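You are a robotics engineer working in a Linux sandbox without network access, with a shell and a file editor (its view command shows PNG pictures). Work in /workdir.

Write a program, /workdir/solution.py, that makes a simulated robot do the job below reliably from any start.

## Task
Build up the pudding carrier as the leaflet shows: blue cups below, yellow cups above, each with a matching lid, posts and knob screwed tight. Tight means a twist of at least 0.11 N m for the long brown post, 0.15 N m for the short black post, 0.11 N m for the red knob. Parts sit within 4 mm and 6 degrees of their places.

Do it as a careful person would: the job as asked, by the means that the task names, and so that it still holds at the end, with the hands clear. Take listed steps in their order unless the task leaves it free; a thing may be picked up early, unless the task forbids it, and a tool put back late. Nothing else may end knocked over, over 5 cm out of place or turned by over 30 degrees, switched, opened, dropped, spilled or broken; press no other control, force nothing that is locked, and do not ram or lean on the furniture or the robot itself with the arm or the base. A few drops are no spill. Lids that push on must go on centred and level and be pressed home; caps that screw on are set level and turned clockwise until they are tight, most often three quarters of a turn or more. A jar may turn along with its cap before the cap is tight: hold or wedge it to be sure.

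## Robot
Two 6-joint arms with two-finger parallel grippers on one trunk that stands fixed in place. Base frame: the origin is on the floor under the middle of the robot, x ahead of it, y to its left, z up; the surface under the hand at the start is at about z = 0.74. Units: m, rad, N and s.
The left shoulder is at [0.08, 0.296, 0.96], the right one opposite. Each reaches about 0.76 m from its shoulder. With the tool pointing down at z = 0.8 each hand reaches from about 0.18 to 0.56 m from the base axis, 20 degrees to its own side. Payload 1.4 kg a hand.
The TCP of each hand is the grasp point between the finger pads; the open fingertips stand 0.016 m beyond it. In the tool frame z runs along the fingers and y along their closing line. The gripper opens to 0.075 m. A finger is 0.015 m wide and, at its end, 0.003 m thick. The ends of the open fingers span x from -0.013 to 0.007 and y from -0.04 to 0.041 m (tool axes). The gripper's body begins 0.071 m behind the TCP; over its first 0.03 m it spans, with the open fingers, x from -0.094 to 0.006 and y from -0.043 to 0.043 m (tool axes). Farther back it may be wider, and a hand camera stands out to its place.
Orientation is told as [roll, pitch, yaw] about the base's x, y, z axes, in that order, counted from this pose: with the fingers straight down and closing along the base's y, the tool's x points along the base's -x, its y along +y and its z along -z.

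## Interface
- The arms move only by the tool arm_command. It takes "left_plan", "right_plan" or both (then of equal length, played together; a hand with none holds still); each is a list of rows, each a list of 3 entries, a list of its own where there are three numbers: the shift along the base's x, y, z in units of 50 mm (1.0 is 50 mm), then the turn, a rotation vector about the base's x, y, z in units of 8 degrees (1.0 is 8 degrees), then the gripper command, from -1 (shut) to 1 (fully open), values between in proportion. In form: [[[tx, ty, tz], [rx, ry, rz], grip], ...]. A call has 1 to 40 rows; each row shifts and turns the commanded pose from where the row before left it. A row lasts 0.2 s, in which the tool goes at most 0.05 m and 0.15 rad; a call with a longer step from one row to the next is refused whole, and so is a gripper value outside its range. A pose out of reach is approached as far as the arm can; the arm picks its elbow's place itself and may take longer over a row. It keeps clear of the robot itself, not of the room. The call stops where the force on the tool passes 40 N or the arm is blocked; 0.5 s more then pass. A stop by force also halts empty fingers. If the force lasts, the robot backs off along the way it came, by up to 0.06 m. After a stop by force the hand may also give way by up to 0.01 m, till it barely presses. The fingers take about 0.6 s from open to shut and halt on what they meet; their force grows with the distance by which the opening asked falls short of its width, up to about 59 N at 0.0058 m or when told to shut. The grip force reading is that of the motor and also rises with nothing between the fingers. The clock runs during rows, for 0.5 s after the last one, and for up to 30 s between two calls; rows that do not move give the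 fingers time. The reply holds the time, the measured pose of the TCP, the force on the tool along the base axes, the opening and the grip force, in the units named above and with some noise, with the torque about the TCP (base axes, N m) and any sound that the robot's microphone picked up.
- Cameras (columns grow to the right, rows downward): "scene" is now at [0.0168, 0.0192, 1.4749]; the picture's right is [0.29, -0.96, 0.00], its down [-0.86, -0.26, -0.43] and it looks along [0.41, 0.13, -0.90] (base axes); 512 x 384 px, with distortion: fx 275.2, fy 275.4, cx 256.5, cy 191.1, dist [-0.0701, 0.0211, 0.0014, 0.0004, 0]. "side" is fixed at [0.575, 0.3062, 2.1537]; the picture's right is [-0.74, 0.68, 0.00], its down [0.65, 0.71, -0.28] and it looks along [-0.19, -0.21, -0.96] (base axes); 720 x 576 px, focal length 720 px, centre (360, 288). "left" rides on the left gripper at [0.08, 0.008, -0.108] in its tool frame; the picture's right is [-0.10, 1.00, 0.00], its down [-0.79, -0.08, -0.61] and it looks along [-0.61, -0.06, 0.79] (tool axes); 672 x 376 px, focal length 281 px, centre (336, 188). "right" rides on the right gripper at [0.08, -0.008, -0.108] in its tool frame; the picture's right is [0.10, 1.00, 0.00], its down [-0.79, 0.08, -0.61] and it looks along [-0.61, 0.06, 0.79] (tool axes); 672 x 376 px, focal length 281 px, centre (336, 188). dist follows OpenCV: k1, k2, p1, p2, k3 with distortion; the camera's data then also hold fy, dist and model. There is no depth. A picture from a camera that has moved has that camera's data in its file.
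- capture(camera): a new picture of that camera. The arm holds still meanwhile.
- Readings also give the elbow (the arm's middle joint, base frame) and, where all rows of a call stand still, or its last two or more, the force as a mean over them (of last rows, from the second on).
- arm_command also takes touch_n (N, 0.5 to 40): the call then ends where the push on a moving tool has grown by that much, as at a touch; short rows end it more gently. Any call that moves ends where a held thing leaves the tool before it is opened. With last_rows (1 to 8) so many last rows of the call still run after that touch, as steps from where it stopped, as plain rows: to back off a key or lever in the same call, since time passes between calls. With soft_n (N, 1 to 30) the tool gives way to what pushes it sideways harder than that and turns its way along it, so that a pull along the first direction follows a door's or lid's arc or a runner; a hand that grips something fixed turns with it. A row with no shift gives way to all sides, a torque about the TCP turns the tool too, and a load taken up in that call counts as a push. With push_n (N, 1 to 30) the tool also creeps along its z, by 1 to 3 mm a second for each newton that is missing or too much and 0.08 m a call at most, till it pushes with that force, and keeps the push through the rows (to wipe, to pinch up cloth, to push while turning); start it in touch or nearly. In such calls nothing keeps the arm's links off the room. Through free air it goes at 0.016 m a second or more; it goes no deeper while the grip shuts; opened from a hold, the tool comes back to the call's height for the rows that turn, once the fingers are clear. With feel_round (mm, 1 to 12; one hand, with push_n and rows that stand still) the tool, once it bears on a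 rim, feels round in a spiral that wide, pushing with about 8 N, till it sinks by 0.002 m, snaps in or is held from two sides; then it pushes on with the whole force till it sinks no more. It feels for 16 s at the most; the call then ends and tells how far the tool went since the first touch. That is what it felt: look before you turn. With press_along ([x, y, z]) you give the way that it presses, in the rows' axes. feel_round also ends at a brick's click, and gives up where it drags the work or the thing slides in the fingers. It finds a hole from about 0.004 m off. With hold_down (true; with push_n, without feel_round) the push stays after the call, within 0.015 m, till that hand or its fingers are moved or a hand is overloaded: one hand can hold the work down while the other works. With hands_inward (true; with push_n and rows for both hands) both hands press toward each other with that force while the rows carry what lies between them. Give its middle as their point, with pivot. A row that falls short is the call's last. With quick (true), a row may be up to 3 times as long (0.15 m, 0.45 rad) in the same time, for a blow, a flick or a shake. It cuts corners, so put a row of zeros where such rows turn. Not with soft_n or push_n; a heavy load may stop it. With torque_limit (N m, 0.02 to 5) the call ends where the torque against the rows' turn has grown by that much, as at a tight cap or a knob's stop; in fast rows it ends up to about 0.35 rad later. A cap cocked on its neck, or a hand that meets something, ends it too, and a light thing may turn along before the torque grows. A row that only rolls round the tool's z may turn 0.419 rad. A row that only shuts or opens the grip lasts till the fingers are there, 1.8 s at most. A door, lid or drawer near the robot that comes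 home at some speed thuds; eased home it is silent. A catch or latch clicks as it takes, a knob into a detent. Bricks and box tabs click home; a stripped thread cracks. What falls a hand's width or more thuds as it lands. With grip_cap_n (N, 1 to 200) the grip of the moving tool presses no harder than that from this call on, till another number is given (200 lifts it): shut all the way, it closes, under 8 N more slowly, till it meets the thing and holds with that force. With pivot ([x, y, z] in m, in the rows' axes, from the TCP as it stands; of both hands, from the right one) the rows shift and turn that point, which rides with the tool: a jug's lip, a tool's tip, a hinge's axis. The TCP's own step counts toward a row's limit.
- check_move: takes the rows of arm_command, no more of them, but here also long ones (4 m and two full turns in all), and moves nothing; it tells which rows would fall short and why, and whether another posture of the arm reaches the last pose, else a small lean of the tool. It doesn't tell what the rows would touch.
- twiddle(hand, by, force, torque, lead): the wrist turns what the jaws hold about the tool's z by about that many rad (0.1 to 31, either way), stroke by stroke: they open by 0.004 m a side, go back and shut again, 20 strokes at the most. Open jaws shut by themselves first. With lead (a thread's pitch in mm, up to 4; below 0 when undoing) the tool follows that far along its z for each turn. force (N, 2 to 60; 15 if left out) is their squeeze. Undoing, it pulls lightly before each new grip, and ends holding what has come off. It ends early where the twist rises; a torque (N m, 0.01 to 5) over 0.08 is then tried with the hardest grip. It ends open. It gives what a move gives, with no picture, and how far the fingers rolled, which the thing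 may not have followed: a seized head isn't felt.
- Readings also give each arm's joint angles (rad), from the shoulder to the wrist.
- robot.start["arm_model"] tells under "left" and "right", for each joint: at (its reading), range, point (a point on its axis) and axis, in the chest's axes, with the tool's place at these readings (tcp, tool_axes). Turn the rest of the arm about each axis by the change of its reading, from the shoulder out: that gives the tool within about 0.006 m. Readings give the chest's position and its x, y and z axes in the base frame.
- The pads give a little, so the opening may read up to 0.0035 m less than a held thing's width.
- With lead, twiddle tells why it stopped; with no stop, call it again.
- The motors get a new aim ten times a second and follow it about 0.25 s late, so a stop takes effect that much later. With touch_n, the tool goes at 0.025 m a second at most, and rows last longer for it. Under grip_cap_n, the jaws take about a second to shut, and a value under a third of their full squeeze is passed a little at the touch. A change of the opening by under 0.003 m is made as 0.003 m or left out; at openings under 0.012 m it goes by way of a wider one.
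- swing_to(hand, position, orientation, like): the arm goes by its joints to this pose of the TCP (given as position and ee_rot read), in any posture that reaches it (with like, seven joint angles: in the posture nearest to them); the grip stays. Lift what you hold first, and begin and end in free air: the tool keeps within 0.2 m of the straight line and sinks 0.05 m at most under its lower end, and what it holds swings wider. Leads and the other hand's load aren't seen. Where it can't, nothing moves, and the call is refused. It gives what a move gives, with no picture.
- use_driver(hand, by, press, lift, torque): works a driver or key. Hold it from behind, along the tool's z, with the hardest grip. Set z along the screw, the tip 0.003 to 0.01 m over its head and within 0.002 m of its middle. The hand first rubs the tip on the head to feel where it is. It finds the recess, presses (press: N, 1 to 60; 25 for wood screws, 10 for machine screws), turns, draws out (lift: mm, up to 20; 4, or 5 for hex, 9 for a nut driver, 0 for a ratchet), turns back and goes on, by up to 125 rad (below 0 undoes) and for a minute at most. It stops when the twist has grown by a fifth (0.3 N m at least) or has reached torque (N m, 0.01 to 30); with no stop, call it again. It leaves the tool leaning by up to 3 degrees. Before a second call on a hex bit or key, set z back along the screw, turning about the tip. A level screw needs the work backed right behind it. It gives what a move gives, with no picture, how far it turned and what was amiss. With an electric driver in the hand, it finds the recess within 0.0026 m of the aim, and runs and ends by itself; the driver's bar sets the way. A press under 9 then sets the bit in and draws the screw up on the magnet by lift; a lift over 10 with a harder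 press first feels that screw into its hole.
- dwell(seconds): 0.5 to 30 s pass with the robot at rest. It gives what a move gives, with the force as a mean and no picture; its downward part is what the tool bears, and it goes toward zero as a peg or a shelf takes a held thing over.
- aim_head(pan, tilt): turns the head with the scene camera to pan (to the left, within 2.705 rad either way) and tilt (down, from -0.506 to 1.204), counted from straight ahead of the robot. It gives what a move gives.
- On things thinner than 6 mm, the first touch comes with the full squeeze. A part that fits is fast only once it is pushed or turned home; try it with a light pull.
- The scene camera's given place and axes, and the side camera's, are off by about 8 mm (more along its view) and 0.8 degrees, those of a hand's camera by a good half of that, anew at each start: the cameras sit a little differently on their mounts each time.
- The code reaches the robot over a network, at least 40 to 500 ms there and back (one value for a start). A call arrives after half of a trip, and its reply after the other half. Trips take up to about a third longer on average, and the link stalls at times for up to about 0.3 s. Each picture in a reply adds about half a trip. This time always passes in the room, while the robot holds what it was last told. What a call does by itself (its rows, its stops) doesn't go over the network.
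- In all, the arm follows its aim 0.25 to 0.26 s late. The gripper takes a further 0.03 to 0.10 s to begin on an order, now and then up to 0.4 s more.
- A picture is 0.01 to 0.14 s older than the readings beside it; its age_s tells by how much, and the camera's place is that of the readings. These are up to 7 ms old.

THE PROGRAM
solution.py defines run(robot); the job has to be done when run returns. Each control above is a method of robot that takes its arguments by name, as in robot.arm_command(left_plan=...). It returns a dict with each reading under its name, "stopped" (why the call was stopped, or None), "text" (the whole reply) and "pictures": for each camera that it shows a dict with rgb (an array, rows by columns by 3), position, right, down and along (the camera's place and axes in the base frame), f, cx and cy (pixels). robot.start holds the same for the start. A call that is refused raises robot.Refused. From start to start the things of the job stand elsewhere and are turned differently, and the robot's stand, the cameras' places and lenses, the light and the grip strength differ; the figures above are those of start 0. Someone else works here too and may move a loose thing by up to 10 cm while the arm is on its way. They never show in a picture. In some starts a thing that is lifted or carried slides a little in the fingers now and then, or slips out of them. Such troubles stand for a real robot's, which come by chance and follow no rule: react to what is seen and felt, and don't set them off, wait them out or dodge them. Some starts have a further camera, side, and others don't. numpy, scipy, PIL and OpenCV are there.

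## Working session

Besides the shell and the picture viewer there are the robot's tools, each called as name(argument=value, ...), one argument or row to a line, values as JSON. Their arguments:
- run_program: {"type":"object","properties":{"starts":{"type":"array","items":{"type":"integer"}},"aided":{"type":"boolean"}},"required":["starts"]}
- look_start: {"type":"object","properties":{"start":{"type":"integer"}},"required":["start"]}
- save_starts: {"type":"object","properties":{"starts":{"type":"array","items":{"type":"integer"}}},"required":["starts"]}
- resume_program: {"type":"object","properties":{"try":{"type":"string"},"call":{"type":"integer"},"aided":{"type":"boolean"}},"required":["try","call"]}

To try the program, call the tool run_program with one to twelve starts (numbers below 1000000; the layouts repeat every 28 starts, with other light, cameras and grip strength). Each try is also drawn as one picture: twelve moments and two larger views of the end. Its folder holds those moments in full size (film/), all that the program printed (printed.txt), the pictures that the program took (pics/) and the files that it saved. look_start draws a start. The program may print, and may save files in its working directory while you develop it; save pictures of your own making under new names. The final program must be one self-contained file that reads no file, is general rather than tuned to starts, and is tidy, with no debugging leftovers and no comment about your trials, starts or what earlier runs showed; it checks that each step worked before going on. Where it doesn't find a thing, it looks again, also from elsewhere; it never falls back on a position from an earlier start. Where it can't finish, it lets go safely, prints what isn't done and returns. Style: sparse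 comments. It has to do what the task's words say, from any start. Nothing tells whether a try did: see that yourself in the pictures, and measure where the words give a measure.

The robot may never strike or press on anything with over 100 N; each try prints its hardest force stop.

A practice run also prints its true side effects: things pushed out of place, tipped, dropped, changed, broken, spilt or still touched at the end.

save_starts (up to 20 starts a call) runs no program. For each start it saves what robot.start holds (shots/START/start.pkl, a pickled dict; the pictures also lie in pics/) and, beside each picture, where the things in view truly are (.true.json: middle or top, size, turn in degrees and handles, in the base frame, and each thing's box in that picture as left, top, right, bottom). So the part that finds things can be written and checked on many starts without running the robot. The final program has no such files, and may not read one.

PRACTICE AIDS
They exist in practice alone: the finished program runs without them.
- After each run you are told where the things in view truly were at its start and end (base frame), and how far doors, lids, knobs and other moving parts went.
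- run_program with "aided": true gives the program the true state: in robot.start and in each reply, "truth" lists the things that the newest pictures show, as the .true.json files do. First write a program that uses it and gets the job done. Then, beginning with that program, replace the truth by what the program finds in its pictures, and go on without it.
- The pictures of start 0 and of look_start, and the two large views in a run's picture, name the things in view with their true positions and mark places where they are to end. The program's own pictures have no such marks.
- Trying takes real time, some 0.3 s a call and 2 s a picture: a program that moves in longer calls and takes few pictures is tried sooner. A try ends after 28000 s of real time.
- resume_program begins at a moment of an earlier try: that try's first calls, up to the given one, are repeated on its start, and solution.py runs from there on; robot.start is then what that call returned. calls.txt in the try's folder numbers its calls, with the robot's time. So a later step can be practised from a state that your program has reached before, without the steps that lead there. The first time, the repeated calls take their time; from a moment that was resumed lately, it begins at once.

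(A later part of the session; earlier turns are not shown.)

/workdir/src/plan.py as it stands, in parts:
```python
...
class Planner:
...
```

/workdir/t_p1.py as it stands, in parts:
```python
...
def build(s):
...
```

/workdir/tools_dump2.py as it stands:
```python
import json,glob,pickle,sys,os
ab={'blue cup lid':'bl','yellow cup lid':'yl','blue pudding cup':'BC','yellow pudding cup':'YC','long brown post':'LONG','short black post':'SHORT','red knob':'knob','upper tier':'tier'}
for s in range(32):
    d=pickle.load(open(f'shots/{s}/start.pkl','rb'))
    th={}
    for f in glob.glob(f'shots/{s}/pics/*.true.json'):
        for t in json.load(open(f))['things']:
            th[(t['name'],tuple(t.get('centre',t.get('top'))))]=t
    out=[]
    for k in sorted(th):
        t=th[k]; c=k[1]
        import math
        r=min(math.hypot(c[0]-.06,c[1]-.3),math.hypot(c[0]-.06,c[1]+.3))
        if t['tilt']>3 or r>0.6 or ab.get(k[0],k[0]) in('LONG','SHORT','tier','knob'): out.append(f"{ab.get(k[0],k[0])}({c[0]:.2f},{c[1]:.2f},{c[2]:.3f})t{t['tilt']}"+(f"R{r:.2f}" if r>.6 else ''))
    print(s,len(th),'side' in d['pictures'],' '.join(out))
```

```bash
cd /workdir/src; cat move.py plan.py; cat ../t_p1.py devlog.py devview.py ../ed.py
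```

```text
from world import *

MAX_OPENING = 0.075
DEADBAND = np.array([3.6, 13.4, 6.9, 5.7, 5.4, 5.3]) / 1000
BRISK, GENTLE, SLOW = (0.04, 0.125), (0.014, 0.06), (0.005, 0.03)


class Setback(Exception):
    """A step went wrong; the job looks again and goes on from what it sees."""


class Drive:
    """Moves one arm. aim is where its motors pull to; friction holds each joint within DEADBAND of that."""

    def __init__(self, robot, world, hand):
        self.robot, self.world, self.hand, self.arm = robot, world, hand, world.arms[hand]
        self.aim, self.doubt, self.grip = ik(hand, read_pose(robot.start, hand))[0], np.full(6, 0.006 ** 2), 1.0
        self.note(robot.start)

    def note(self, reply):
        self.reply, q = reply, ik(self.hand, read_pose(reply, self.hand))[0]
        self.world.move_arm(self.hand, q, self.aim - q, reply[self.hand + "_grip_width"])

    def send(self, aims, rests=0, may_stop=False, **options):
        """Plays a list of aims as rows; gives why it stopped, if it did."""
        before, first = self.arm.q, self.aim
        aims = np.array([self.aim, *aims] + [[self.aim, *aims][-1]] * rests)
        T = fk(self.hand, aims)
        shifts, turns = np.diff(T[:, :3, 3], axis=0), log_rot(T[1:, :3, :3] @ T[:-1, :3, :3].swapaxes(1, 2))
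        rows = []
        for shift, turn in zip(shifts.round(7), turns.round(7)):
            parts = int(max(np.linalg.norm(shift) / 0.049, np.linalg.norm(turn) / 0.147)) + 1
            rows += [[(shift / 0.05 / parts).tolist(), (turn / DEGREE / 8 / parts).tolist(), self.grip]] * parts
        for start in range(0, len(rows), 40):
            reply = self.robot.arm_command(**{self.hand + "_plan": rows[start:start + 40]}, **options)
            stopped = reply["stopped"] or next((key for key in reply if "out of reach" in key), None)
            if stopped:
                break
        q = ik(self.hand, read_pose(reply, self.hand))[0]
        if stopped or options.keys() & {"push_n", "soft_n"}:
            self.aim, self.doubt = q, np.full(6, 0.02 ** 2)
        else:
            self.aim = aims[-1].copy()
            self.doubt += 0.0007 ** 2 + (0.004 * np.abs(self.aim - first).max()) ** 2
            way = np.sign(self.aim - aims[max(len(aims) - rests - 4, 0)])
            gain = (np.abs(q - before) > 0.004) * (way == np.sign(q - before)) * self.doubt / (self.doubt + 0.0035 ** 2)
            self.aim = np.clip(self.aim + gain * (q + way * DEADBAND - self.aim), q - DEADBAND - 0.02, q + DEADBAND + 0.02)
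            self.doubt *= 1 - gain
        self.note(reply)
        if stopped and not may_stop:
            raise Setback(f"the {self.hand} arm stopped: {stopped}")
        return stopped

    def aims(self, path, speed):
        """Aims that take the joints along a path with an easy start and end, ahead of it by their friction."""
        T = fk(self.hand, path)
        steps = np.maximum(np.linalg.norm(np.diff(T[:, :3, 3], axis=0), axis=1) / speed[0],
                           np.linalg.norm(log_rot(T[1:, :3, :3] @ T[:-1, :3, :3].swapaxes(1, 2)), axis=1) / speed[1])
        done = np.r_[0, np.cumsum(steps + 1e-9)]
        count = int(done[-1] + 1.5) + (done[-1] > 3)
        pace = np.minimum(1, np.minimum(np.arange(1, count + 1) / 2, np.arange(count, 0, -1) / 2.5))
        at = np.r_[0, np.cumsum(pace)] / pace.sum() * done[-1]
        qs = np.stack([np.interp(at, done, path[:, j]) for j in range(6)], 1)
        lead, out = np.clip(self.aim - self.arm.q, -DEADBAND, DEADBAND), []
        for a, b in zip(qs, qs[1:]):
            lead = np.clip(lead + (b - a) / 0.002 * DEADBAND, -DEADBAND, DEADBAND)
            out.append(b + lead)
        return out

    def follow(self, *paths, speed=BRISK, **options):
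        aims = [aim for path in paths for aim in self.aims(path, speed)]
        return self.send(aims, **options)

    def straight(self, T):
        q, room = self.arm.joints(line(self.arm.tool, T, 12))
        if room[1:].min() < min(room[0], 0.005):
            raise Setback(f"the {self.hand} arm can't reach that far")
        return q

    def go(self, T, speed=GENTLE, **options):
        return self.follow(self.straight(T), speed=speed, **options)

    def home_in(self, T, point=(0, 0, 0), within=(0.0015, 0.0015, 0.0015), tries=4):
        """Nudges the arm till a point of the tool is where it would be with the tool at T; gives what is left."""
        last, left = np.zeros(6), None
        for attempt in range(tries + 1):
            here = apply(self.arm.tool, point)
            left, turn = apply(T, point) - here, log_rot(T[:3, :3] @ self.arm.tool[:3, :3].T)
            crooked = np.linalg.norm(turn) > 0.025
            if attempt == tries or np.linalg.norm(left / within) < 1 and not crooked:
                break
            if crooked:
                step = self.arm.joints(T)[0] - self.arm.q
            else:
                J = np.cross(self.arm.axes, here - self.arm.points).T[:, :3] / np.array(within)[:, None]
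                step = np.r_[np.linalg.solve(J.T @ J + np.eye(3) * 2000, J.T @ (left / within)), 0, 0, 0]
                step[:3] *= np.linalg.norm(J * step[:3], axis=0) > 0.4
            way, before = np.sign(step), self.arm.q
            aim = np.where(way == 0, self.aim, before + step + way * DEADBAND * 0.9)
            stuck = (way == last) & (way != 0)
            aim = np.where(stuck, way * np.maximum(way * aim, way * self.aim + np.maximum(np.abs(step), 0.002) * 0.8), aim)
            self.send([aim])
            last = way * (way * (self.arm.q - before) < 0.4 * np.abs(step))
        return left

    def open(self, width):
        self.grip = float(np.clip(2 * width / MAX_OPENING - 1, -1, 1))
        self.send([], 1)

    def close(self, force):
        self.grip = -1.0
        self.send([], 2, grip_cap_n=force)
        return self.arm.width
from move import *

TURNS = np.arange(24) * 15 * DEGREE
SLANTS = np.arange(-150, 161, 10) * DEGREE
# Where the middle of the held band lies on the pad (tool x, z), and what such a shallow grip costs.
PAD_SPOTS, PAD_COSTS = np.array([(-2, 0, 1), (-1, 0, 6), (0.5, 0, 10), (2, 0, 12.5)]) / 1000, np.array([0, 0.15, 0.5, 0.9])
STAND_OFF, LIFT, REGRASP_COST = 0.055, 0.035, 4.0
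PAPER_CELL, PAPER_CORNER = 0.005, np.array([0.0, -0.8])


def shortage(value, least, plenty):
    """A cost that is 0 from plenty on, 1 at least and endless below."""
    return np.where(value < least, np.inf, np.clip((plenty - value) / (plenty - least), 0, 1) ** 2)


def opening_for(width):
    return min(width + 0.02, MAX_OPENING)


class Grips:
    """All ways to hold a kind of thing: tool poses in its frame, by turn about its axis and by class."""

    def __init__(self, kind):
        poses, widths, costs = [], [], []
        for (height, width), slant in itertools.product(kind.grips, SLANTS):
            found = 0
            for spot, cost in zip(PAD_SPOTS, PAD_COSTS):
                T = tool_pose((0, 0, height), TURNS, slant) @ pose(None, -spot)
                shut, wide = (kind.shape.distance(apply(P, hand_centres(w))) - HAND_BALLS[:, 3]
                              for P, w in ((T, width + 0.008), (np.r_[T, backed(T, 0.012)], opening_for(width))))
                if min(shut.min(), wide.min()) > 0.0012 and found < 3:
                    found += 1
                    poses.append(T), widths.append(width), costs.append(cost + 0.5 * (slant < -0.05))
        self.poses, self.widths, self.costs = np.array(poses), np.array(widths), np.array(costs)


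def hand_centres(width):
    return HAND_BALLS[:, :3] + HAND_BALLS[:, 4:] * np.reshape(width, np.shape(width) + (1, 1)) / 2 * [0, 1, 0]


class Planner:
    def __init__(self, world):
        self.world, self.paper = world, np.ones((2, 2))
        self.grips = {name: Grips(kind) for name, kind in KINDS.items() if len(kind.grips)}
        self.skins = {name: kind.shape.skin(0.007 if kind.folds else 0.005) for name, kind in KINDS.items()}
        self.parked = {hand: ik(hand, tool_pose((0.26, 0.36 * side, 1.01)))[0] for hand, side in SIDE.items()}

    @property
    def base(self):
        return self.world.of("base")[0].pose[:3, 3] if self.world.of("base") else np.array([0.46, 0, BOARD])

    def board(self):
        return np.array([(-0.181, -0.381, -0.05), (0.141, 0.381, 0)]) + (*self.base[:2], BOARD)

    def map_paper(self, view):
        """Maps the leaflets that stand behind the board, from a picture taken from above."""
        x, y = np.mgrid[0:1.2:PAPER_CELL, PAPER_CORNER[1]:0.8:PAPER_CELL]
        X = apply(inv(view.camera.pose), np.stack([x, y, TABLE + 0 * x], -1))
        white = view.planes[WHITE] * (view.cover > 8)
        for thing in self.world.things:
            self.world.explain(view, thing, seen := np.ones(white.shape, bool))
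            white = white * seen
        uv = view.lens.pixels(X)
        paper = (sample(white, uv) > 0.5) & view.lens.inside(uv) & (x > self.board()[1, 0] + 0.015)
        paper = cv2.morphologyEx(cv2.morphologyEx(paper.astype(np.uint8), cv2.MORPH_OPEN, np.ones((3, 3))), cv2.MORPH_CLOSE, np.ones((15, 15)))
        self.paper = cv2.distanceTransform(1 - paper, cv2.DIST_L2, 5) * PAPER_CELL

    def balls(self, hand, q, width):
        arm = self.world.arms[hand]
        T, (links, radii) = arm.tools(q), link_balls(hand, q + arm.error)
        fingers = hand_centres(width) @ T[..., :3, :3].swapaxes(-1, -2) + T[..., None, :3, 3]
        return np.concatenate([fingers, apply(arm.placement, links)], -2), np.r_[HAND_BALLS[:, 3], radii], T

    def held_by(self, hand):
        return next((t for t in self.world.things if t.parent is self.world.arms[hand]), None)

    def room_distance(self, X, skip=()):
        """The distance from points to the furniture and to the things that aren't in a hand."""
        cell = np.clip((X[..., :2] - PAPER_CORNER) / PAPER_CELL, 0, np.array(self.paper.shape) - 1).astype(int)
        d = np.minimum.reduce([X[..., 2] - TABLE, box_distance(X, *self.board()), self.base[1] + 0.6 - X[..., 1],
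                               self.paper[cell[..., 0], cell[..., 1]] - 0.012 + np.maximum(X[..., 2] - 1.1, 0)])
        for thing in self.world.things:
            if thing.parent is None and thing not in skip:
                near = ((X - thing.middle) ** 2).sum(-1) < (thing.shape.reach + 0.07) ** 2
                d[near] = np.minimum(d[near], thing.shape.distance(apply(inv(thing.pose), X[near])))
        return d

    def clearance(self, hand, q, width, skip=(), loaded=False, alone=False):
        """The least gap round an arm at readings q (n, 6); alone takes the other arm as parked."""
        X, radii, T = self.balls(hand, q, width)
        own = np.arange(len(radii)) < len(HAND_BALLS)
        held = self.held_by(hand) if loaded else None
        if held:
            skin = apply(held.T, self.skins[held.kind.name])
            X, radii, own = np.concatenate([X, apply(T, skin)], 1), np.r_[radii, np.zeros(len(skin))], np.r_[own, np.ones(len(skin), bool)]
        gap = np.minimum(self.room_distance(X, skip), box_distance(X, STAND[0], STAND[-1]) - 0.004) - radii
        column = np.array([0.06, 0.3 * SIDE[hand], 0.95])
        gap[:, own] = np.minimum(gap[:, own], np.linalg.norm(X[:, own] - column, axis=-1) - 0.1 - radii[own])
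        other = next(h for h in SIDE if h != hand)
        arm = self.world.arms[other]
        Y, sizes, _ = self.balls(other, self.parked[other] if alone else arm.q, arm.width)
        Y, sizes = Y[sizes > 0.004], sizes[sizes > 0.004] + 0.012
        if self.held_by(other) and not alone:
            skin = apply(self.held_by(other).pose, self.skins[self.held_by(other).kind.name][::3])
            Y, sizes = np.r_[Y, skin], np.r_[sizes, np.full(len(skin), 0.005)]
        near = box_distance(X, Y.min(0), Y.max(0)) < 0.14
        if near.any():
            gap[near] = np.minimum(gap[near], (cdist(X[near], Y) - sizes).min(1) - np.broadcast_to(radii, near.shape)[near])
        return gap.min(1)

    def ease(self, hand, T):
        """Readings for tool poses and the cost of their nearness to the arm's limits."""
        q, room = self.world.arms[hand].joints(T)
        return q, 1.5 * shortage(room, 0.03, 0.25) + 2 * shortage(q[..., 2] - ELBOW_BEND, 0.12, 0.6)

    def lifted(self, hand, T, height=LIFT):
        """Poses above T; at the end of the arm's reach also nearer to its shoulder."""
        out = (T[..., :3, 3] - self.world.arms[hand].shoulder[:3, 3]) * (1, 1, 0)
        far = np.clip((np.linalg.norm(out, axis=-1, keepdims=True) - 0.64) / 0.04, 0, 1)
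        return shifted(T, height * (UP - 0.5 * far * unit(out)))

    def grip_costs(self, hand, thing, T):
        """The cost of each class and turn of grip on a thing at the pose T, for taking it or leaving it there."""
        grips = self.grips[thing.kind.name]
        tools = T @ grips.poses
        stages = [tools, backed(tools, STAND_OFF), self.lifted(hand, tools), backed(tools, 0.02)]
        qs, eases = zip(*(self.ease(hand, stage) for stage in stages))
        cost = eases[0] + 0.3 * (eases[1] + eases[2]) + 0 * np.nan_to_num(eases[3], posinf=0) + 0.6 * (1 + tools[..., 2, 2])
        widths = np.broadcast_to(np.minimum(grips.widths + 0.02, MAX_OPENING)[:, None], cost.shape)
        for q, least, plenty in ((qs[0], 0.0012, 0.006), (qs[3], 0.003, 0.012), (qs[1], 0.006, 0.02), (qs[2], 0.003, 0.015)):
            ok = np.isfinite(cost)
            if ok.any():
                cost[ok] += shortage(self.clearance(hand, q[ok], widths[ok], [thing], alone=True), least, plenty)
        return cost

    def best_by_class(self, kind, cost):
        """What leaving a thing costs for each grip, given that it may be turned as far as its symmetry allows."""
        folds = kind.folds or len(TURNS)
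        return np.tile(cost.reshape(len(cost), folds, -1).min(1), folds)

    def spots(self, thing):
        """Free places on the board to put a thing down for a new grip."""
        low, high = self.board()
        X = np.mgrid[max(low[0] + 0.04, 0.27):high[0] - 0.04:0.01, low[1] + 0.05:high[1] - 0.05:0.01].reshape(2, -1).T
        others = [t for t in self.world.things if t is not thing and t.parent is None]
        free = np.min([cdist(X, apply(t.pose, self.skins[t.kind.name][::5])[:, :2]).min(1) for t in others], 0)
        value, out = np.minimum(free, 0.085) - 0.12 * np.maximum(X[:, 0] - 0.4, 0), []
        for y in (0.22, 0, -0.22):
            best = (value - 0.12 * np.abs(X[:, 1] - y)).argmax()
            if free[best] > thing.shape.radius + 0.012 and not any(np.linalg.norm(X[best] - p) < 0.05 for p in out):
                out.append(X[best])
        return out

    def resting_poses(self, thing):
        shape, out = thing.shape, []
        for spot, lean in itertools.product(self.spots(thing), thing.kind.leans):
            for yaw in np.arange(8 if lean else 1) * np.pi / 4:
                R = rot(2, yaw) @ rot(1, lean)
                T = pose(R, np.r_[spot - (R @ shape.middle)[:2], BOARD - shape.lowest(lean)])
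                if self.room_distance(shifted_points(apply(T, self.skins[thing.kind.name]), 0.008), [thing]).min() > 0.007:
                    out.append(T)
        return out

    def route(self, thing, goal):
        """The first leg of the cheapest way to bring a thing to its goal: (cost, hand, class, turn, pose to leave it in)."""
        grips = self.grips[thing.kind.name]
        poses = [thing.pose, goal]
        tables = [{hand: self.grip_costs(hand, thing, T) for hand in SIDE} for T in poses]

        def leg(i, j):
            best = (np.inf,)
            for hand in SIDE:
                cost = tables[i][hand] + self.best_by_class(thing.kind, tables[j][hand]) + grips.costs[:, None]
                best = min(best, (cost.min(), hand, *np.unravel_index(cost.argmin(), cost.shape), j))
            return best

        best = leg(0, 1)
        if best[0] > REGRASP_COST + 2:
            poses += self.resting_poses(thing)
            tables += [{hand: self.grip_costs(hand, thing, T) for hand in SIDE} for T in poses[2:]]
            stops = range(2, len(poses))
            toll = {i: REGRASP_COST + (tilt_of(poses[i]) > 0.1) for i in stops}
            rest = {i: leg(i, 1)[0] + toll[i] for i in stops}
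            for _ in range(2):
                rest = {i: min([rest[i]] + [leg(i, j)[0] + toll[i] + rest[j] for j in stops if np.isfinite(rest[j])]) for i in stops}
            for i in stops:
                first = leg(0, i)
                best = min(best, (first[0] + rest[i], *first[1:]))
        return (*best[:4], poses[best[4]]) if np.isfinite(best[0]) else None

    def leaving(self, hand, thing, goal, hover, bonus=None):
        """The best turn of a held thing's goal pose, for setting it down from hover above and drawing back."""
        arm = self.world.arms[hand]
        count = thing.kind.folds or 72
        goals = goal @ pose(rot(2, np.arange(count) * 2 * np.pi / count))
        tools = goals @ inv(thing.T)
        cost = np.zeros(count)
        for T, least, plenty in ((tools, 0.0005, 0.008), (shifted(tools, hover * UP), 0.003, 0.015), (backed(tools, 0.04), 0.003, 0.015)):
            q, ease = self.ease(hand, T)
            cost += ease / 2 + shortage(self.clearance(hand, q, opening_for(arm.width), [thing], alone=True), least, plenty)
        cost += 0.3 * np.abs(q[:, 4:]).sum(1) - (0 if bonus is None else bonus(tools))
        return goals[cost.argmin()] if np.isfinite(cost.min()) else None

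    def passable(self, hand, path, width, skip=()):
        """Whether a path keeps 2 cm from everything, or at least gains on the gaps at its ends."""
        T = fk(hand, path)
        gone = np.r_[0, np.cumsum(np.linalg.norm(np.diff(T[:, :3, 3], axis=0), axis=1) + 0.1 * np.abs(np.diff(path, axis=0)).max(1))]
        gap = self.clearance(hand, path, width, skip, loaded=True)
        needed = np.minimum(0.02, np.minimum(gap[0] + 0.15 * gone, gap[-1] + 0.15 * (gone[-1] - gone)) - 0.002)
        return (gap >= needed).all()

    def joined(self, hand, a, b, level):
        """Readings from a to b, along the tool's straight line if level asks for it and the arm can."""
        arm = self.world.arms[hand]
        A, B = arm.tools(a), arm.tools(b)
        count = int(np.linalg.norm((B - A)[:3, 3]) / 0.012 + np.abs(b - a).max() / 0.08) + 2
        if level:
            q, room = arm.joints(line(A, B, count))
            if room.min() > min(room[0], room[-1], 0.04) - 0.01 and np.abs(np.diff(q, axis=0)).max() < 0.2:
                return q
        return np.linspace(a, b, count)

    def raised(self, hand, q, height):
        """Readings that have the hand that much higher, drawn in toward the shoulder as far as it has to be."""
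        arm = self.world.arms[hand]
        T = arm.tools(q)
        inward = unit((arm.shoulder[:3, 3] - T[:3, 3]) * (1, 1, 0))
        options, room = arm.joints(np.array([shifted(T, height * (UP + k * inward)) for k in (0, 0.3, 0.7, 1.2)]))
        ok = np.flatnonzero((room > 0.03) & (options[:, 2] > ELBOW_BEND + 0.15))
        return options[ok[0]] if len(ok) else q - (0, height / 0.45, 0, 0, 0, 0)

    def transit(self, hand, goal, width):
        """Paths, to be played one after the other, that bring the arm to the readings goal; or None."""
        arm = self.world.arms[hand]
        start, heights = arm.q, (arm.tool[2, 3], arm.tools(goal)[2, 3])
        ways = [[]]
        for level in max(heights) + np.array([0.0, 0.03, 0.06, 0.1, 0.15, 0.2]):
            ways.append([self.raised(hand, q, level - z) for q, z in zip((start, goal), heights) if level - z > 0.005])
        back = arm.joints(backed(arm.tool, 0.05))
        spare = np.random.default_rng(self.world.clock).normal(0, 0.3, (30, 6)) + (start + goal + self.parked[hand]) / 3
        for first in ([], [back[0]] if back[1] > 0.02 else []):
            ways += [first + [self.raised(hand, (first or [start])[0], 0.06), via, self.raised(hand, goal, 0.08)]
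                     for via in np.clip([self.parked[hand], *spare], Q_LOW + 0.3, Q_HIGH - 0.1)]
        for vias in ways:
            stops = [start, *vias, goal]
            paths = [self.joined(hand, a, b, True) for a, b in zip(stops, stops[1:])]
            if self.passable(hand, np.concatenate(paths), width):
                return paths
        return None

    def viewpoints(self, hand, point, distances, dislike=None, skip=()):
        """Readings from which the hand's camera has a clear view of a point, best first; dislike rates the lines of sight."""
        arm = self.world.arms[hand]
        yaw, tilt, far = box(TURNS, np.arange(-20, 75, 10) * DEGREE, distances).T
        T = tool_pose((0, 0, 0), yaw, tilt)
        sight = T[:, :3, :3] @ (-np.sin(0.37), 0, np.cos(0.37))
        T = shifted(T, point - sight * far[:, None] - T[:, :3, :3] @ arm.camera.T[:3, 3])
        q, cost = self.ease(hand, T)
        cost = cost + 0.3 * np.abs(q - arm.q).sum(1) + 4 * far + (0 if dislike is None else dislike(sight))
        order = [i for i in np.argsort(cost)[:250] if np.isfinite(cost[i])]
        if not order:
            return []
        q, cost, sight, far = q[order], cost[order], sight[order], far[order]
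        cost += shortage(self.clearance(hand, q, MAX_OPENING, loaded=True), 0.015, 0.035)
        rays = point - sight[:, None] * (0.02 + np.linspace(0, 1, 14) * (far[:, None] - 0.02))[..., None]
        other = next(h for h in SIDE if h != hand)
        Y, sizes, _ = self.balls(other, self.world.arms[other].q, self.world.arms[other].width)
        hidden = np.minimum((cdist(rays.reshape(-1, 3), Y) - sizes).min(1).reshape(rays.shape[:2]), self.room_distance(rays, skip))
        cost += 2 * shortage(np.minimum(hidden, box_distance(rays, STAND[0], STAND[-1])).min(1), 0.001, 0.012)
        return [q[i] for i in np.argsort(cost) if np.isfinite(cost[i])]


def shifted_points(X, height):
    return X + height * UP
import sys; sys.path.insert(0,'src')
from plan import *; from devview import *; from lib0 import load
import time
np.set_printoptions(precision=2,suppress=True,linewidth=200)
B=pickle.load(open('v/bases.pkl','rb'))
def build(s):
    d,truth=load(s); W=World(); feed(W,d)
    for c in ('scene','right','left'): W.observe(c,d['pictures'][c])
    seen=list(W.things); out,_=compare(W,truth); b=np.round(B[s][:2]/.05-[.6,0])*.05+[.03,0]
    W=World(); feed(W,d)
    def add(n,T): t=Thing(KINDS[n],T,W.allot(np.eye(6)*1e-8)); W.things.append(t); return t
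    add('base',pose(None,(*b,BOARD)))
    for n,_,_,t,est in out:
        k=KINDS[n]; c=np.array(t['centre']); tl=np.radians(t['tilt']); r=c[:2]-b+[.02,0]
        if t['tilt']<3 or t['tilt']>177: az=0
        elif 'post' in n or n=='knob' or t['tilt']>60: az=np.radians(t['yaw'])
        else:
            e=np.abs(r)-[.16,.38]; az=(np.pi*(r[0]<0) if e[0]>e[1] else np.sign(r[1])*np.pi/2)
        if est is not None and 'post' in n and 60<t['tilt']<120 and est.pose[:2,2]@[np.cos(az),np.sin(az)]<-.5: pass
        R=rot(2,az)@rot(1,tl)
        if n=='tier': R=rot(2,np.radians(t['yaw']+90))
        add(n,pose(R,c-R@k.shape.middle))
    return W,b
if __name__=='__main__':
  for s in map(int,sys.argv[1:]):
    W,b=build(s); t0=time.time(); P=Planner(W); res=[]
    rings=[pose(None,(*(b+c/1000),0)) for c in RING_CENTRES]; tz=BASE_TOP+.072
    steps=[('long post',pose(None,(*b,BASE_TOP)))]+[('blue cup',shifted(r,BASE_TOP*UP)) for r in rings[::-1]]+[('blue lid',shifted(r,(BASE_TOP+.036)*UP)) for r in rings[::-1]]+[('tier',pose(None,(*b,tz)))]
    steps+=[('yellow cup',shifted(r,(tz+.003)*UP)) for r in rings[::-1]]+[('yellow lid',shifted(r,(tz+.039)*UP)) for r in rings[::-1]]+[('short post',pose(None,(*b,tz+.02))),('knob',pose(None,(*b,tz+.084)))]
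    for n,g in steps:
        c=[(P.route(t,g),t) for t in W.of(n) if not t.placed]; ok=[x for x in c if x[0]]
        if not ok: res.append(f'{n}:NONE'); t=c[0][1]
        else:
            r,t=min(ok,key=lambda x:x[0][0]); G=P.grips[n]; ph=np.degrees(np.arctan2(-G.poses[r[2],0,2,0],-G.poses[r[2],0,2,2]))
            if r[0]>3.5: res.append(f'{n}:{r[0]:.1f}{r[1][0]}{ph:.0f}'+('' if r[4] is g else f'via{np.degrees(tilt_of(r[4])):.0f}'))
        t.T=g; t.placed=True
    print(s,b,'%.0fs'%(time.time()-t0),' '.join(res),flush=True)
import pickle, time, cv2, numpy as np
class Logged:
    def __init__(s, robot):
        s.r=robot; s.start=robot.start; s.Refused=robot.Refused; s.f=open('log.pkl','wb'); s.n=0
        s.put('start',{},robot.start)
    def put(s,name,kw,rep):
        d=dict(rep)
        d['pictures']={c:{**p,'rgb':cv2.imencode('.png',p['rgb'])[1]} for c,p in rep.get('pictures',{}).items()}
        pickle.dump((name,kw,d),s.f); s.f.flush()
    def note(s,tag,**kw):
        pickle.dump(('note:'+tag,kw,{}),s.f); s.f.flush()
    def __getattr__(s,name):
        def f(**kw):
            s.n+=1
            rep=getattr(s.r,name)(**kw); s.put(name,kw,rep); return rep
        return f
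def readlog(path):
    if not path.endswith('.pkl'): path+='/log.pkl'
    out=[]
    with open(path,'rb') as f:
        while True:
            try: out.append(pickle.load(f))
            except EOFError: break
    return out
def pic(p):
    return {**p,'rgb':cv2.imdecode(p['rgb'],1)} if p['rgb'].ndim<3 else p
from world import *
from devlog import *
def overlay(W,view,s=1,gamma=.7,things=None):
    im=cv2.resize((255*(view.rgb[...,::-1]/255)**gamma).astype(np.uint8),None,fx=s,fy=s,interpolation=cv2.INTER_CUBIC)
    c=cv2.resize((view.cover<8).astype(np.uint8),im.shape[1::-1],interpolation=cv2.INTER_NEAREST); im[(c!=cv2.erode(c,np.ones((2,2))))]=(255,255,0)
    back=inv(view.camera.pose)
    for t in things or W.things:
        T=back@t.pose
        if apply(T,t.shape.middle)[2]<.03: continue
        e=view.edges(t.shape,T,W.others(view,t,T))
        for u in e.uv:
            x,y=np.round((u+.5)*s-.5).astype(int); im[y:y+1+(s>1.5),x:x+1+(s>1.5)]=(0,255,0) if t.seen_at==W.clock else (255,0,255)
    return im[::-1,::-1].copy() if view.rgb.shape[1]==672 else im
NAMES={'blue cup lid':'blue lid','yellow cup lid':'yellow lid','blue pudding cup':'blue cup','yellow pudding cup':'yellow cup','long brown post':'long post','short black post':'short post','red knob':'knob','upper tier':'tier'}
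def compare(W,truth):
    out=[];used=set()
    for t in truth:
        n=NAMES.get(t['name']); c=np.array(t['centre']); L=W.of(n)
        b=min(L,key=lambda x:np.linalg.norm(x.middle-c)) if L else None
        if b is None or np.linalg.norm(b.middle-c)>.04: out.append((n,None,None,t,None)); continue
        used.add(b); out.append((n,(b.middle-c)*1000,np.degrees(tilt_of(b.pose))-t['tilt'],t,b))
    return out,[t for t in W.things if t not in used and t.kind.name!='base']
def feed(W,rep,cmd=None):
    for h in SIDE:
        q=ik(h,read_pose(rep,h))[0]; lag=ik(h,cmd[h])[0]-q if cmd and h in cmd else np.zeros(6)
        W.move_arm(h,q,lag,rep[h+'_grip_width'])
def sub(path,*pairs):
    path='/workdir/src/'+path; s=open(path).read()
    for a,b in zip(pairs[::2],pairs[1::2]):
        assert s.count(a)==1,(s.count(a),a)
        s=s.replace(a,b)
    open(path,'w').write(s)
```

```bash
cd /workdir/src; sed -n 68,165p world.py
```

```text
        return self.placement @ fk(self.hand, q + self.error)

    def refresh(self):
        self.load = np.array([np.ones(6), gravity_torques(self.hand, self.q), self.way, 100 * np.clip(self.lag, -0.02, 0.02), np.ones(6)])
        self.error = (self.bend * self.load).sum(0)
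        points, axes, T = chain(self.hand, self.q + self.error)
        self.points, self.axes, self.tool = apply(self.placement, points), axes @ self.root.T[:3, :3].T, self.placement @ T

    def twists(self, size):
        J = self.root.twists(size)
        J[:, self.slot] = np.tile(np.c_[np.cross(self.points, self.axes), self.axes].T, len(self.load)) * self.load.ravel()
        return J

    def blocks(self):
        ends = apply(self.placement, link_ends(self.hand, self.q + self.error))
        links = [(Block(rod(a, b, r + 0.008)), np.eye(4)) for a, b, r in zip(ends, ends[1:], LINK_RADII)]
        return hand_blocks(self.tool, self.width), links


class World:
    """One Kalman filter over the arms' errors, the cameras' mounts and the poses of all things."""

    def __init__(self):
        self.P, self.things, self.spare, self.lenses, self.clock = np.zeros((0, 0)), [], [], {}, 0
        self.arms = {hand: ArmModel(hand, self) for hand in SIDE}
        self.head, self.head_given = Node(np.eye(4), self.allot(spread_of(0.008, 0.012))), np.eye(4)

    def allot(self, spread):
        if self.spare:
            slot = self.spare.pop()
            self.P[slot], self.P[:, slot] = 0, 0
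        else:
            slot = slice(len(self.P), len(self.P) + len(spread))
            self.P = np.pad(self.P, (0, len(spread)))
        self.P[slot, slot] = spread
        return slot

    def of(self, name):
        return [t for t in self.things if t.kind.name == name]

    def forget(self, thing):
        self.things.remove(thing)
        self.spare.append(thing.slot)

    def loosen(self, node, shift, turn):
        self.P[node.slot, node.slot] += spread_of(shift, turn)

    def reset(self, thing, T, spread):
        self.P[thing.slot], self.P[:, thing.slot] = 0, 0
        self.P[thing.slot, thing.slot] = spread
        thing.T, thing.settled = T, False

    def spread(self, node, frame=None):
        """The covariance of a node's pose in its own axes, relative to another node or to the room."""
        A = self.relative(node, frame)
        return A @ self.P @ A.T

    def relative(self, node, frame):
        J = node.twists(len(self.P)) - (0 if frame is None else frame.twists(len(self.P)))
        return adjoint(inv(node.pose)) @ J

    def hand_over(self, thing, arm):
        """Puts a thing into an arm's hand, or with None back into the room."""
        T, F = thing.pose, np.eye(len(self.P))
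        F[thing.slot] = self.relative(thing, arm)
        self.P = F @ self.P @ F.T
        thing.parent, thing.T, thing.settled = arm, T if arm is None else inv(arm.tool) @ T, False

    def move_arm(self, hand, q, lag, width):
        arm = self.arms[hand]
        if arm.q is not None:
            step = q - arm.q
            arm.way = np.clip(arm.way + np.sign(step) * np.maximum(np.abs(step) - 0.002, 0) / 0.002, -1, 1)
            keep = np.exp(-np.linalg.norm(step) / 0.6 - np.minimum(np.abs(step), 0.02) * 2)
            drift = slice(arm.slot.stop - 6, arm.slot.stop)
            arm.bend[-1] *= keep
            self.P[drift] *= keep[:, None]
            self.P[:, drift] *= keep
            self.P[drift, drift] += np.diag((1 - keep ** 2) * BEND_SPREAD[-1] ** 2)
        arm.q, arm.lag, arm.width = q, lag, width
        arm.refresh()

    def shift(self, dx):
        for arm in self.arms.values():
            arm.bend += dx[arm.slot].reshape(arm.bend.shape)
        for node in [self.head, *self.things, *(n for arm in self.arms.values() for n in (arm.root, arm.camera))]:
            node.T = nudged(node.T, dx[node.slot])
        for arm in self.arms.values():
            arm.refresh()

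    def measure(self, node, frame, T, H, g=0, noise=0):
        """Takes in that node has the pose T in frame, with information H, pull g and an added covariance."""
        total = np.zeros(len(self.P))
        for _ in range(3):
            A = self.relative(node, frame)
            gain = self.P @ A.T @ np.linalg.inv(np.eye(6) + H @ (A @ self.P @ A.T + noise))
            expected = node.pose if frame is None else inv(frame.pose) @ node.pose
            step = gain @ (g + H @ (between(expected, T) + A @ total)) - total
```

View /workdir/start0/pics/000_scene.png

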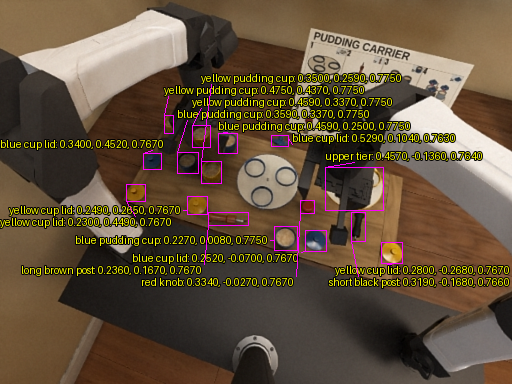

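```bash
cd /workdir; sed -n 165,176p src/world.py; cat > t_p2.py <<'E'
from t_p1 import *
W,b=build(0); P=Planner(W)
for n,G in P.grips.items():
    print(n,[(int(round(np.degrees(np.arctan2(-T[0,2,0],-T[0,2,2])))),float(c)) for T,c in zip(G.poses,G.costs)])
E
python3 t_p2.py; python3 tools_dump2.py | head -60
```

```text
            step = gain @ (g + H @ (between(expected, T) + A @ total)) - total
            self.shift(step)
            total += step
            if np.abs(step).max() < 0.004:
                break
        self.P -= gain @ H @ A @ self.P
        self.P = (self.P + self.P.T) / 2

    def pin(self, node, frame, T, spreads):
        """Takes in that node is at T in frame, as far as the six spreads tell; its turn about its own axis stays."""
        now = node.pose if frame is None else inv(frame.pose) @ node.pose
        turn = inv(T) @ now
tier [(0, 0.9)]
long post [(-140, 1.0), (-140, 1.4), (-130, 0.65), (-130, 1.0), (-130, 1.4), (-120, 0.5), (-120, 0.65), (-120, 1.0), (-110, 0.5), (-110, 0.65), (-110, 1.0), (-100, 0.5), (-100, 0.65), (-100, 1.0), (-90, 0.5), (-90, 0.65), (-90, 1.0), (-80, 0.5), (-80, 0.65), (-80, 1.0), (-70, 0.5), (-70, 0.65), (-70, 1.0), (-60, 0.5), (-60, 0.65), (-60, 1.0), (-50, 0.5), (-50, 0.65), (-50, 1.0), (-40, 0.5), (-40, 0.65), (-40, 1.0), (-30, 0.5), (-30, 0.65), (-30, 1.0), (-20, 0.5), (-20, 0.65), (-20, 1.0), (-10, 0.5), (-10, 0.65), (-10, 1.0), (0, 0.0), (0, 0.15), (0, 0.5), (10, 0.0), (10, 0.15), (10, 0.5), (20, 0.0), (20, 0.15), (20, 0.5), (30, 0.0), (30, 0.15), (30, 0.5), (40, 0.0), (40, 0.15), (40, 0.5), (50, 0.0), (50, 0.15), (50, 0.5), (60, 0.0), (60, 0.15), (60, 0.5), (70, 0.0), (70, 0.15), (70, 0.5), (80, 0.0), (80, 0.15), (80, 0.5), (90, 0.0), (90, 0.15), (90, 0.5), (100, 0.0), (100, 0.15), (100, 0.5), (110, 0.0),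 (110, 0.15), (110, 0.5), (120, 0.0), (120, 0.15), (120, 0.5), (130, 0.0), (130, 0.15), (130, 0.5), (140, 0.0), (140, 0.15), (140, 0.5), (150, 0.0), (150, 0.15), (150, 0.5), (160, 0.5), (160, 0.9)]
short post [(-150, 1.0), (-150, 1.4), (-140, 0.65), (-140, 1.0), (-140, 1.4), (-130, 0.5), (-130, 0.65), (-130, 1.0), (-120, 0.5), (-120, 0.65), (-120, 1.0), (-110, 0.5), (-110, 0.65), (-110, 1.0), (-100, 0.5), (-100, 0.65), (-100, 1.0), (-90, 0.5), (-90, 0.65), (-90, 1.0), (-80, 0.5), (-80, 0.65), (-80, 1.0), (-70, 0.5), (-70, 0.65), (-70, 1.0), (-60, 0.5), (-60, 0.65), (-60, 1.0), (-50, 0.5), (-50, 0.65), (-50, 1.0), (-40, 0.5), (-40, 0.65), (-40, 1.0), (-30, 0.5), (-30, 0.65), (-30, 1.0), (-20, 0.5), (-20, 0.65), (-20, 1.0), (-10, 0.5), (-10, 0.65), (-10, 1.0), (0, 0.0), (0, 0.15), (0, 0.5), (10, 0.0), (10, 0.15), (10, 0.5), (20, 0.0), (20, 0.15), (20, 0.5), (30, 0.0), (30, 0.15), (30, 0.5), (40, 0.0), (40, 0.15), (40, 0.5), (50, 0.0), (50, 0.15), (50, 0.5), (60, 0.0), (60, 0.15), (60, 0.5), (70, 0.0), (70, 0.15), (70, 0.5), (80, 0.0), (80, 0.15), (80, 0.5), (90, 0.0), (90, 0.15), (90, 0.5), (100, 0.0), (100, 0.15), (100, 0.5), (110, 0.0), (110, 0.15), (110, 0.5), (120, 0.0), (120, 0.15), (120, 0.5), (130, 0.0), (130, 0.15), (130, 0.5), (140, 0.0), (140, 0.15), (140, 0.5), (150, 0.0), (150, 0.15), (150, 0.5), (160, 0.15), (160, 0.5), (160, 0.9)]
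knob [(-150, 0.5), (-150, 0.65), (-150, 1.0), (-140, 0.5), (-140, 0.65), (-140, 1.0), (-130, 0.5), (-130, 0.65), (-130, 1.0), (-120, 0.5), (-120, 0.65), (-120, 1.0), (-110, 0.5), (-110, 0.65), (-110, 1.0), (-100, 0.5), (-100, 0.65), (-100, 1.0), (-90, 0.5), (-90, 0.65), (-90, 1.0), (-80, 0.5), (-80, 0.65), (-80, 1.0), (-70, 0.5), (-70, 0.65), (-70, 1.0), (-60, 0.5), (-60, 0.65), (-60, 1.0), (-50, 0.5), (-50, 0.65), (-50, 1.0), (-40, 0.5), (-40, 0.65), (-40, 1.0), (-30, 0.5), (-30, 0.65), (-30, 1.0), (-20, 0.5), (-20, 0.65), (-20, 1.0), (-10, 0.5), (-10, 0.65), (-10, 1.0), (0, 0.0), (0, 0.15), (0, 0.5), (10, 0.0), (10, 0.15), (10, 0.5), (20, 0.0), (20, 0.15), (20, 0.5), (30, 0.0), (30, 0.15), (30, 0.5), (40, 0.0), (40, 0.15), (40, 0.5), (50, 0.0), (50, 0.15), (50, 0.5), (60, 0.0), (60, 0.15), (60, 0.5), (70, 0.0), (70, 0.15), (70, 0.5), (80, 0.0), (80, 0.15), (80, 0.5), (90, 0.0), (90, 0.15), (90, 0.5), (100, 0.0), (100, 0.15), (100, 0.5), (110, 0.0), (110, 0.15), (110, 0.5), (120, 0.0), (120, 0.15), (120, 0.5), (130, 0.0), (130, 0.15), (130, 0.5), (140, 0.0), (140, 0.15), (140, 0.5), (150, 0.0), (150, 0.15), (150, 0.5), (160, 0.0), (160, 0.15), (160, 0.5)]
blue cup [(-150, 0.5), (-150, 0.65), (-150, 1.0), (-140, 0.5), (-140, 0.65), (-140, 1.0), (-130, 0.5), (-130, 0.65), (-130, 1.0), (-120, 0.5), (-120, 0.65), (-120, 1.0), (-110, 0.5), (-110, 0.65), (-110, 1.0), (-100, 0.5), (-100, 0.65), (-100, 1.0), (-90, 0.5), (-90, 0.65), (-90, 1.0), (-80, 0.5), (-80, 0.65), (-80, 1.0), (-70, 0.5), (-70, 0.65), (-70, 1.0), (-60, 0.5), (-60, 0.65), (-60, 1.0), (-50, 0.5), (-50, 0.65), (-50, 1.0), (-40, 0.5), (-40, 0.65), (-40, 1.0), (-30, 0.5), (-30, 0.65), (-30, 1.0), (-20, 0.5), (-20, 0.65), (-20, 1.0), (-10, 0.5), (-10, 0.65), (-10, 1.0), (0, 0.0), (0, 0.15), (0, 0.5), (10, 0.0), (10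, 0.15), (10, 0.5), (20, 0.0), (20, 0.15), (20, 0.5), (30, 0.0), (30, 0.15), (30, 0.5), (40, 0.0), (40, 0.15), (40, 0.5), (50, 0.0), (50, 0.15), (50, 0.5), (60, 0.0), (60, 0.15), (60, 0.5), (70, 0.0), (70, 0.15), (70, 0.5), (80, 0.0), (80, 0.15), (80, 0.5), (90, 0.0), (90, 0.15), (90, 0.5), (100, 0.0), (100, 0.15), (100, 0.5), (110, 0.0), (110, 0.15), (110, 0.5), (120, 0.0), (120, 0.15), (120, 0.5), (130, 0.0), (130, 0.15), (130, 0.5), (140, 0.0), (140, 0.15), (140, 0.5), (150, 0.0), (150, 0.15), (150, 0.5), (160, 0.0), (160, 0.15), (160, 0.5)]
yellow cup [(-150, 0.5), (-150, 0.65), (-150, 1.0), (-140, 0.5), (-140, 0.65), (-140, 1.0), (-130, 0.5), (-130, 0.65), (-130, 1.0), (-120, 0.5), (-120, 0.65), (-120, 1.0), (-110, 0.5), (-110, 0.65), (-110, 1.0), (-100, 0.5), (-100, 0.65), (-100, 1.0), (-90, 0.5), (-90, 0.65), (-90, 1.0), (-80, 0.5), (-80, 0.65), (-80, 1.0), (-70, 0.5), (-70, 0.65), (-70, 1.0), (-60, 0.5), (-60, 0.65), (-60, 1.0), (-50, 0.5), (-50, 0.65), (-50, 1.0), (-40, 0.5), (-40, 0.65), (-40, 1.0), (-30, 0.5), (-30, 0.65), (-30, 1.0), (-20, 0.5), (-20, 0.65), (-20, 1.0), (-10, 0.5), (-10, 0.65), (-10, 1.0), (0, 0.0), (0, 0.15), (0, 0.5), (10, 0.0), (10, 0.15), (10, 0.5), (20, 0.0), (20, 0.15), (20, 0.5), (30, 0.0), (30, 0.15), (30, 0.5), (40, 0.0), (40, 0.15), (40, 0.5), (50, 0.0), (50, 0.15), (50, 0.5), (60, 0.0), (60, 0.15), (60, 0.5), (70, 0.0), (70, 0.15), (70, 0.5), (80, 0.0), (80, 0.15), (80, 0.5), (90, 0.0), (90, 0.15), (90, 0.5), (100, 0.0), (100, 0.15), (100, 0.5), (110, 0.0), (110, 0.15), (110, 0.5), (120, 0.0), (120, 0.15), (120, 0.5), (130, 0.0), (130, 0.15), (130, 0.5), (140, 0.0), (140, 0.15), (140, 0.5), (150, 0.0), (150, 0.15), (150, 0.5), (160, 0.0), (160, 0.15), (160, 0.5)]
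blue lid [(-50, 1.0), (-50, 1.4), (-40, 1.0), (-40, 1.4), (-30, 1.0), (-30, 1.4), (-20, 1.0), (-20, 1.4), (-10, 1.0), (-10, 1.4), (0, 0.5), (0, 0.9), (10, 0.5), (10, 0.9), (20, 0.5), (20, 0.9), (30, 0.5), (30, 0.9), (40, 0.5), (40, 0.9), (50, 0.5), (50, 0.9), (60, 0.5), (60, 0.9), (70, 0.5), (70, 0.9), (80, 0.5), (80, 0.9), (90, 0.15), (90, 0.5), (90, 0.9), (100, 0.5), (100, 0.9)]
yellow lid [(-50, 1.0), (-50, 1.4), (-40, 1.0), (-40, 1.4), (-30, 1.0), (-30, 1.4), (-20, 1.0), (-20, 1.4), (-10, 1.0), (-10, 1.4), (0, 0.5), (0, 0.9), (10, 0.5), (10, 0.9), (20, 0.5), (20, 0.9), (30, 0.5), (30, 0.9), (40, 0.5), (40, 0.9), (50, 0.5), (50, 0.9), (60, 0.5), (60, 0.9), (70, 0.5), (70, 0.9), (80, 0.5), (80, 0.9), (90, 0.15), (90, 0.5), (90, 0.9), (100, 0.5), (100, 0.9)]
0 16 True bl(0.53,0.10,0.763)t40 LONG(0.24,0.17,0.767)t90 knob(0.33,-0.03,0.767)t0 SHORT(0.32,-0.17,0.766)t92 tier(0.46,-0.14,0.764)t0
1 16 True BC(0.67,0.03,0.775)t0R0.66 LONG(0.69,0.12,0.753)t90R0.65 knob(0.43,-0.25,0.767)t0 SHORT(0.35,0.11,0.766)t93 tier(0.58,-0.19,0.764)t0 YC(0.66,0.45,0.769)t28R0.62 YC(0.69,0.24,0.769)t26R0.63
2 16 True bl(0.50,0.39,0.762)t32 BC(0.71,0.03,0.767)t88R0.71 LONG(0.39,0.06,0.806)t0 knob(0.37,-0.09,0.767)t0 SHORT(0.41,-0.03,0.766)t93 tier(0.59,-0.26,0.764)t0 yl(0.34,0.32,0.762)t35
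3 16 True BC(0.69,0.11,0.769)t27R0.66 LONG(0.32,-0.28,0.753)t91 knob(0.66,-0.11,0.767)t0R0.63 SHORT(0.34,-0.18,0.760)t112 tier(0.57,-0.40,0.764)t0 YC(0.33,0.23,0.770)t31 YC(0.69,-0.03,0.769)t28R0.68
4 16 True bl(0.29,0.14,0.762)t33 bl(0.29,-0.26,0.763)t40 bl(0.48,0.34,0.762)t33 LONG(0.65,-0.06,0.757)t102R0.63 knob(0.34,-0.11,0.767)t0 SHORT(0.28,0.19,0.758)t106 tier(0.52,-0.28,0.764)t0 YC(0.58,0.37,0.767)t88
5 16 True LONG(0.32,0.06,0.753)t90 knob(0.38,-0.08,0.767)t0 SHORT(0.69,0.08,0.758)t106R0.67 tier(0.57,-0.23,0.764)t0
6 16 True LONG(0.27,0.18,0.757)t103 knob(0.36,0.12,0.767)t0 SHORT(0.60,-0.04,0.766)t93 tier(0.52,-0.18,0.764)t0 YC(0.66,0.11,0.767)t79R0.63
7 16 True LONG(0.33,0.09,0.767)t90 knob(0.60,0.06,0.767)t0 SHORT(0.34,0.01,0.766)t93 tier(0.53,-0.22,0.764)t0
8 16 True LONG(0.61,-0.01,0.767)t91R0.62 knob(0.30,-0.19,0.767)t0 SHORT(0.34,-0.13,0.766)t93 tier(0.52,-0.39,0.764)t0 yl(0.29,-0.44,0.762)t32
9 16 True LONG(0.33,-0.09,0.767)t84 knob(0.30,-0.16,0.767)t0 SHORT(0.36,-0.15,0.766)t93 tier(0.53,-0.41,0.764)t0 yl(0.29,0.27,0.762)t34 YC(0.64,0.23,0.769)t26
10 16 True LONG(0.40,-0.13,0.767)t91 knob(0.18,-0.15,0.756)t63 SHORT(0.21,-0.05,0.766)t93 tier(0.42,-0.29,0.764)t0 yl(0.19,0.33,0.762)t37
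11 16 True LONG(0.21,0.10,0.753)t90 knob(0.29,-0.07,0.767)t0 SHORT(0.32,0.21,0.766)t93 tier(0.49,-0.33,0.764)t0 yl(0.24,0.27,0.762)t34 yl(0.27,0.39,0.763)t41
12 16 True LONG(0.56,-0.10,0.766)t91 knob(0.30,-0.10,0.767)t0 SHORT(0.26,-0.43,0.766)t93 tier(0.45,-0.40,0.764)t0
13 16 True LONG(0.67,0.07,0.767)t75R0.65 knob(0.49,-0.20,0.767)t0 SHORT(0.61,-0.21,0.766)t92 tier(0.57,-0.35,0.764)t0
14 16 True LONG(0.34,0.11,0.806)t0 knob(0.35,-0.40,0.753)t180 SHORT(0.34,0.05,0.792)t0 tier(0.52,-0.18,0.764)t0 yl(0.46,-0.34,0.763)t40 YC(0.64,0.38,0.769)t26
15 16 True LONG(0.58,0.23,0.764)t78 knob(0.28,-0.05,0.767)t0 SHORT(0.29,0.05,0.792)t0 tier(0.47,-0.18,0.764)t0 yl(0.24,-0.26,0.763)t41
16 16 True BC(0.66,0.06,0.767)t79R0.64 LONG(0.31,-0.03,0.767)t90 knob(0.32,-0.14,0.767)t0 SHORT(0.61,-0.15,0.764)t80 tier(0.52,-0.32,0.764)t0 yl(0.29,0.23,0.763)t39 yl(0.31,0.34,0.762)t37 YC(0.61,0.35,0.769)t27 YC(0.64,0.17,0.768)t26
17 16 True bl(0.58,0.43,0.762)t35 BC(0.59,0.13,0.769)t27 LONG(0.37,-0.07,0.767)t91 knob(0.29,-0.01,0.767)t0 SHORT(0.29,0.12,0.766)t93 tier(0.46,-0.20,0.764)t0 YC(0.50,0.47,0.767)t90
18 16 True BC(0.64,0.12,0.769)t27R0.60 BC(0.64,0.39,0.768)t25 LONG(0.33,0.12,0.767)t90 knob(0.34,-0.01,0.767)t0 SHORT(0.35,-0.19,0.766)t93 tier(0.52,-0.18,0.764)t0 YC(0.55,0.45,0.769)t26
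19 16 True LONG(0.34,-0.10,0.767)t91 knob(0.28,-0.17,0.756)t63 SHORT(0.47,0.11,0.766)t93 tier(0.53,-0.36,0.764)t0 yl(0.36,0.34,0.762)t35 YC(0.66,0.21,0.767)t79R0.61
20 16 True BC(0.61,0.05,0.775)t0R0.60 LONG(0.34,-0.00,0.767)t90 knob(0.50,-0.22,0.767)t0 SHORT(0.28,-0.35,0.758)t107 tier(0.52,-0.37,0.764)t0 YC(0.60,0.30,0.769)t26
21 16 True LONG(0.33,0.14,0.767)t88 knob(0.30,0.02,0.767)t0 SHORT(0.61,0.14,0.764)t80 tier(0.54,-0.21,0.764)t0 YC(0.64,0.42,0.769)t26
22 16 True LONG(0.46,-0.32,0.767)t90 knob(0.40,-0.18,0.767)t0 SHORT(0.49,0.02,0.766)t92 tier(0.57,-0.34,0.764)t0 yl(0.39,0.29,0.762)t35 yl(0.41,-0.49,0.762)t32 YC(0.69,0.23,0.769)t29R0.63 YC(0.71,-0.05,0.767)t88R0.70
23 16 True LONG(0.21,0.19,0.753)t90 knob(0.30,-0.46,0.756)t63 SHORT(0.55,0.07,0.765)t84 tier(0.46,-0.25,0.764)t0
24 16 True bl(0.44,0.44,0.762)t33 BC(0.64,0.11,0.769)t28R0.61 LONG(0.39,0.19,0.767)t91 knob(0.34,-0.01,0.767)t0 SHORT(0.36,0.09,0.766)t93 tier(0.52,-0.18,0.764)t0 YC(0.60,0.45,0.769)t28
25 16 True BC(0.24,-0.40,0.769)t28 BC(0.56,0.01,0.767)t88 LONG(0.23,0.09,0.767)t90 knob(0.20,-0.05,0.767)t0 SHORT(0.24,0.00,0.792)t0 tier(0.43,-0.22,0.764)t0 yl(0.37,-0.39,0.762)t36 YC(0.18,-0.13,0.769)t26
26 16 True BC(0.32,-0.35,0.769)t28 LONG(0.34,-0.06,0.767)t90 knob(0.32,0.05,0.767)t0 SHORT(0.29,0.12,0.759)t109 tier(0.52,-0.17,0.764)t0 yl(0.47,-0.34,0.762)t37 YC(0.64,0.09,0.769)t27R0.61
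27 16 True BC(0.59,-0.01,0.769)t27R0.60 LONG(0.40,0.15,0.767)t91 knob(0.29,-0.08,0.767)t0 SHORT(0.29,0.00,0.792)t0 tier(0.47,-0.23,0.764)t0 YC(0.58,0.21,0.769)t31
28 16 True bl(0.53,0.10,0.763)t40 LONG(0.24,0.17,0.767)t90 knob(0.33,-0.03,0.767)t0 SHORT(0.32,-0.17,0.766)t92 tier(0.46,-0.14,0.764)t0
29 16 True BC(0.67,0.03,0.775)t0R0.66 LONG(0.69,0.12,0.753)t90R0.65 knob(0.43,-0.25,0.767)t0 SHORT(0.35,0.11,0.766)t93 tier(0.58,-0.19,0.764)t0 YC(0.66,0.45,0.769)t28R0.62 YC(0.69,0.24,0.769)t26R0.63
30 16 True bl(0.50,0.39,0.762)t32 BC(0.71,0.03,0.767)t88R0.71 LONG(0.39,0.06,0.806)t0 knob(0.37,-0.09,0.767)t0 SHORT(0.41,-0.03,0.766)t93 tier(0.59,-0.26,0.764)t0 yl(0.34,0.32,0.762)t35
31 16 True BC(0.69,0.11,0.769)t27R0.66 LONG(0.32,-0.28,0.753)t91 knob(0.66,-0.11,0.767)t0R0.63 SHORT(0.34,-0.18,0.760)t112 tier(0.57,-0.40,0.764)t0 YC(0.33,0.23,0.770)t31 YC(0.69,-0.03,0.769)t28R0.68
```

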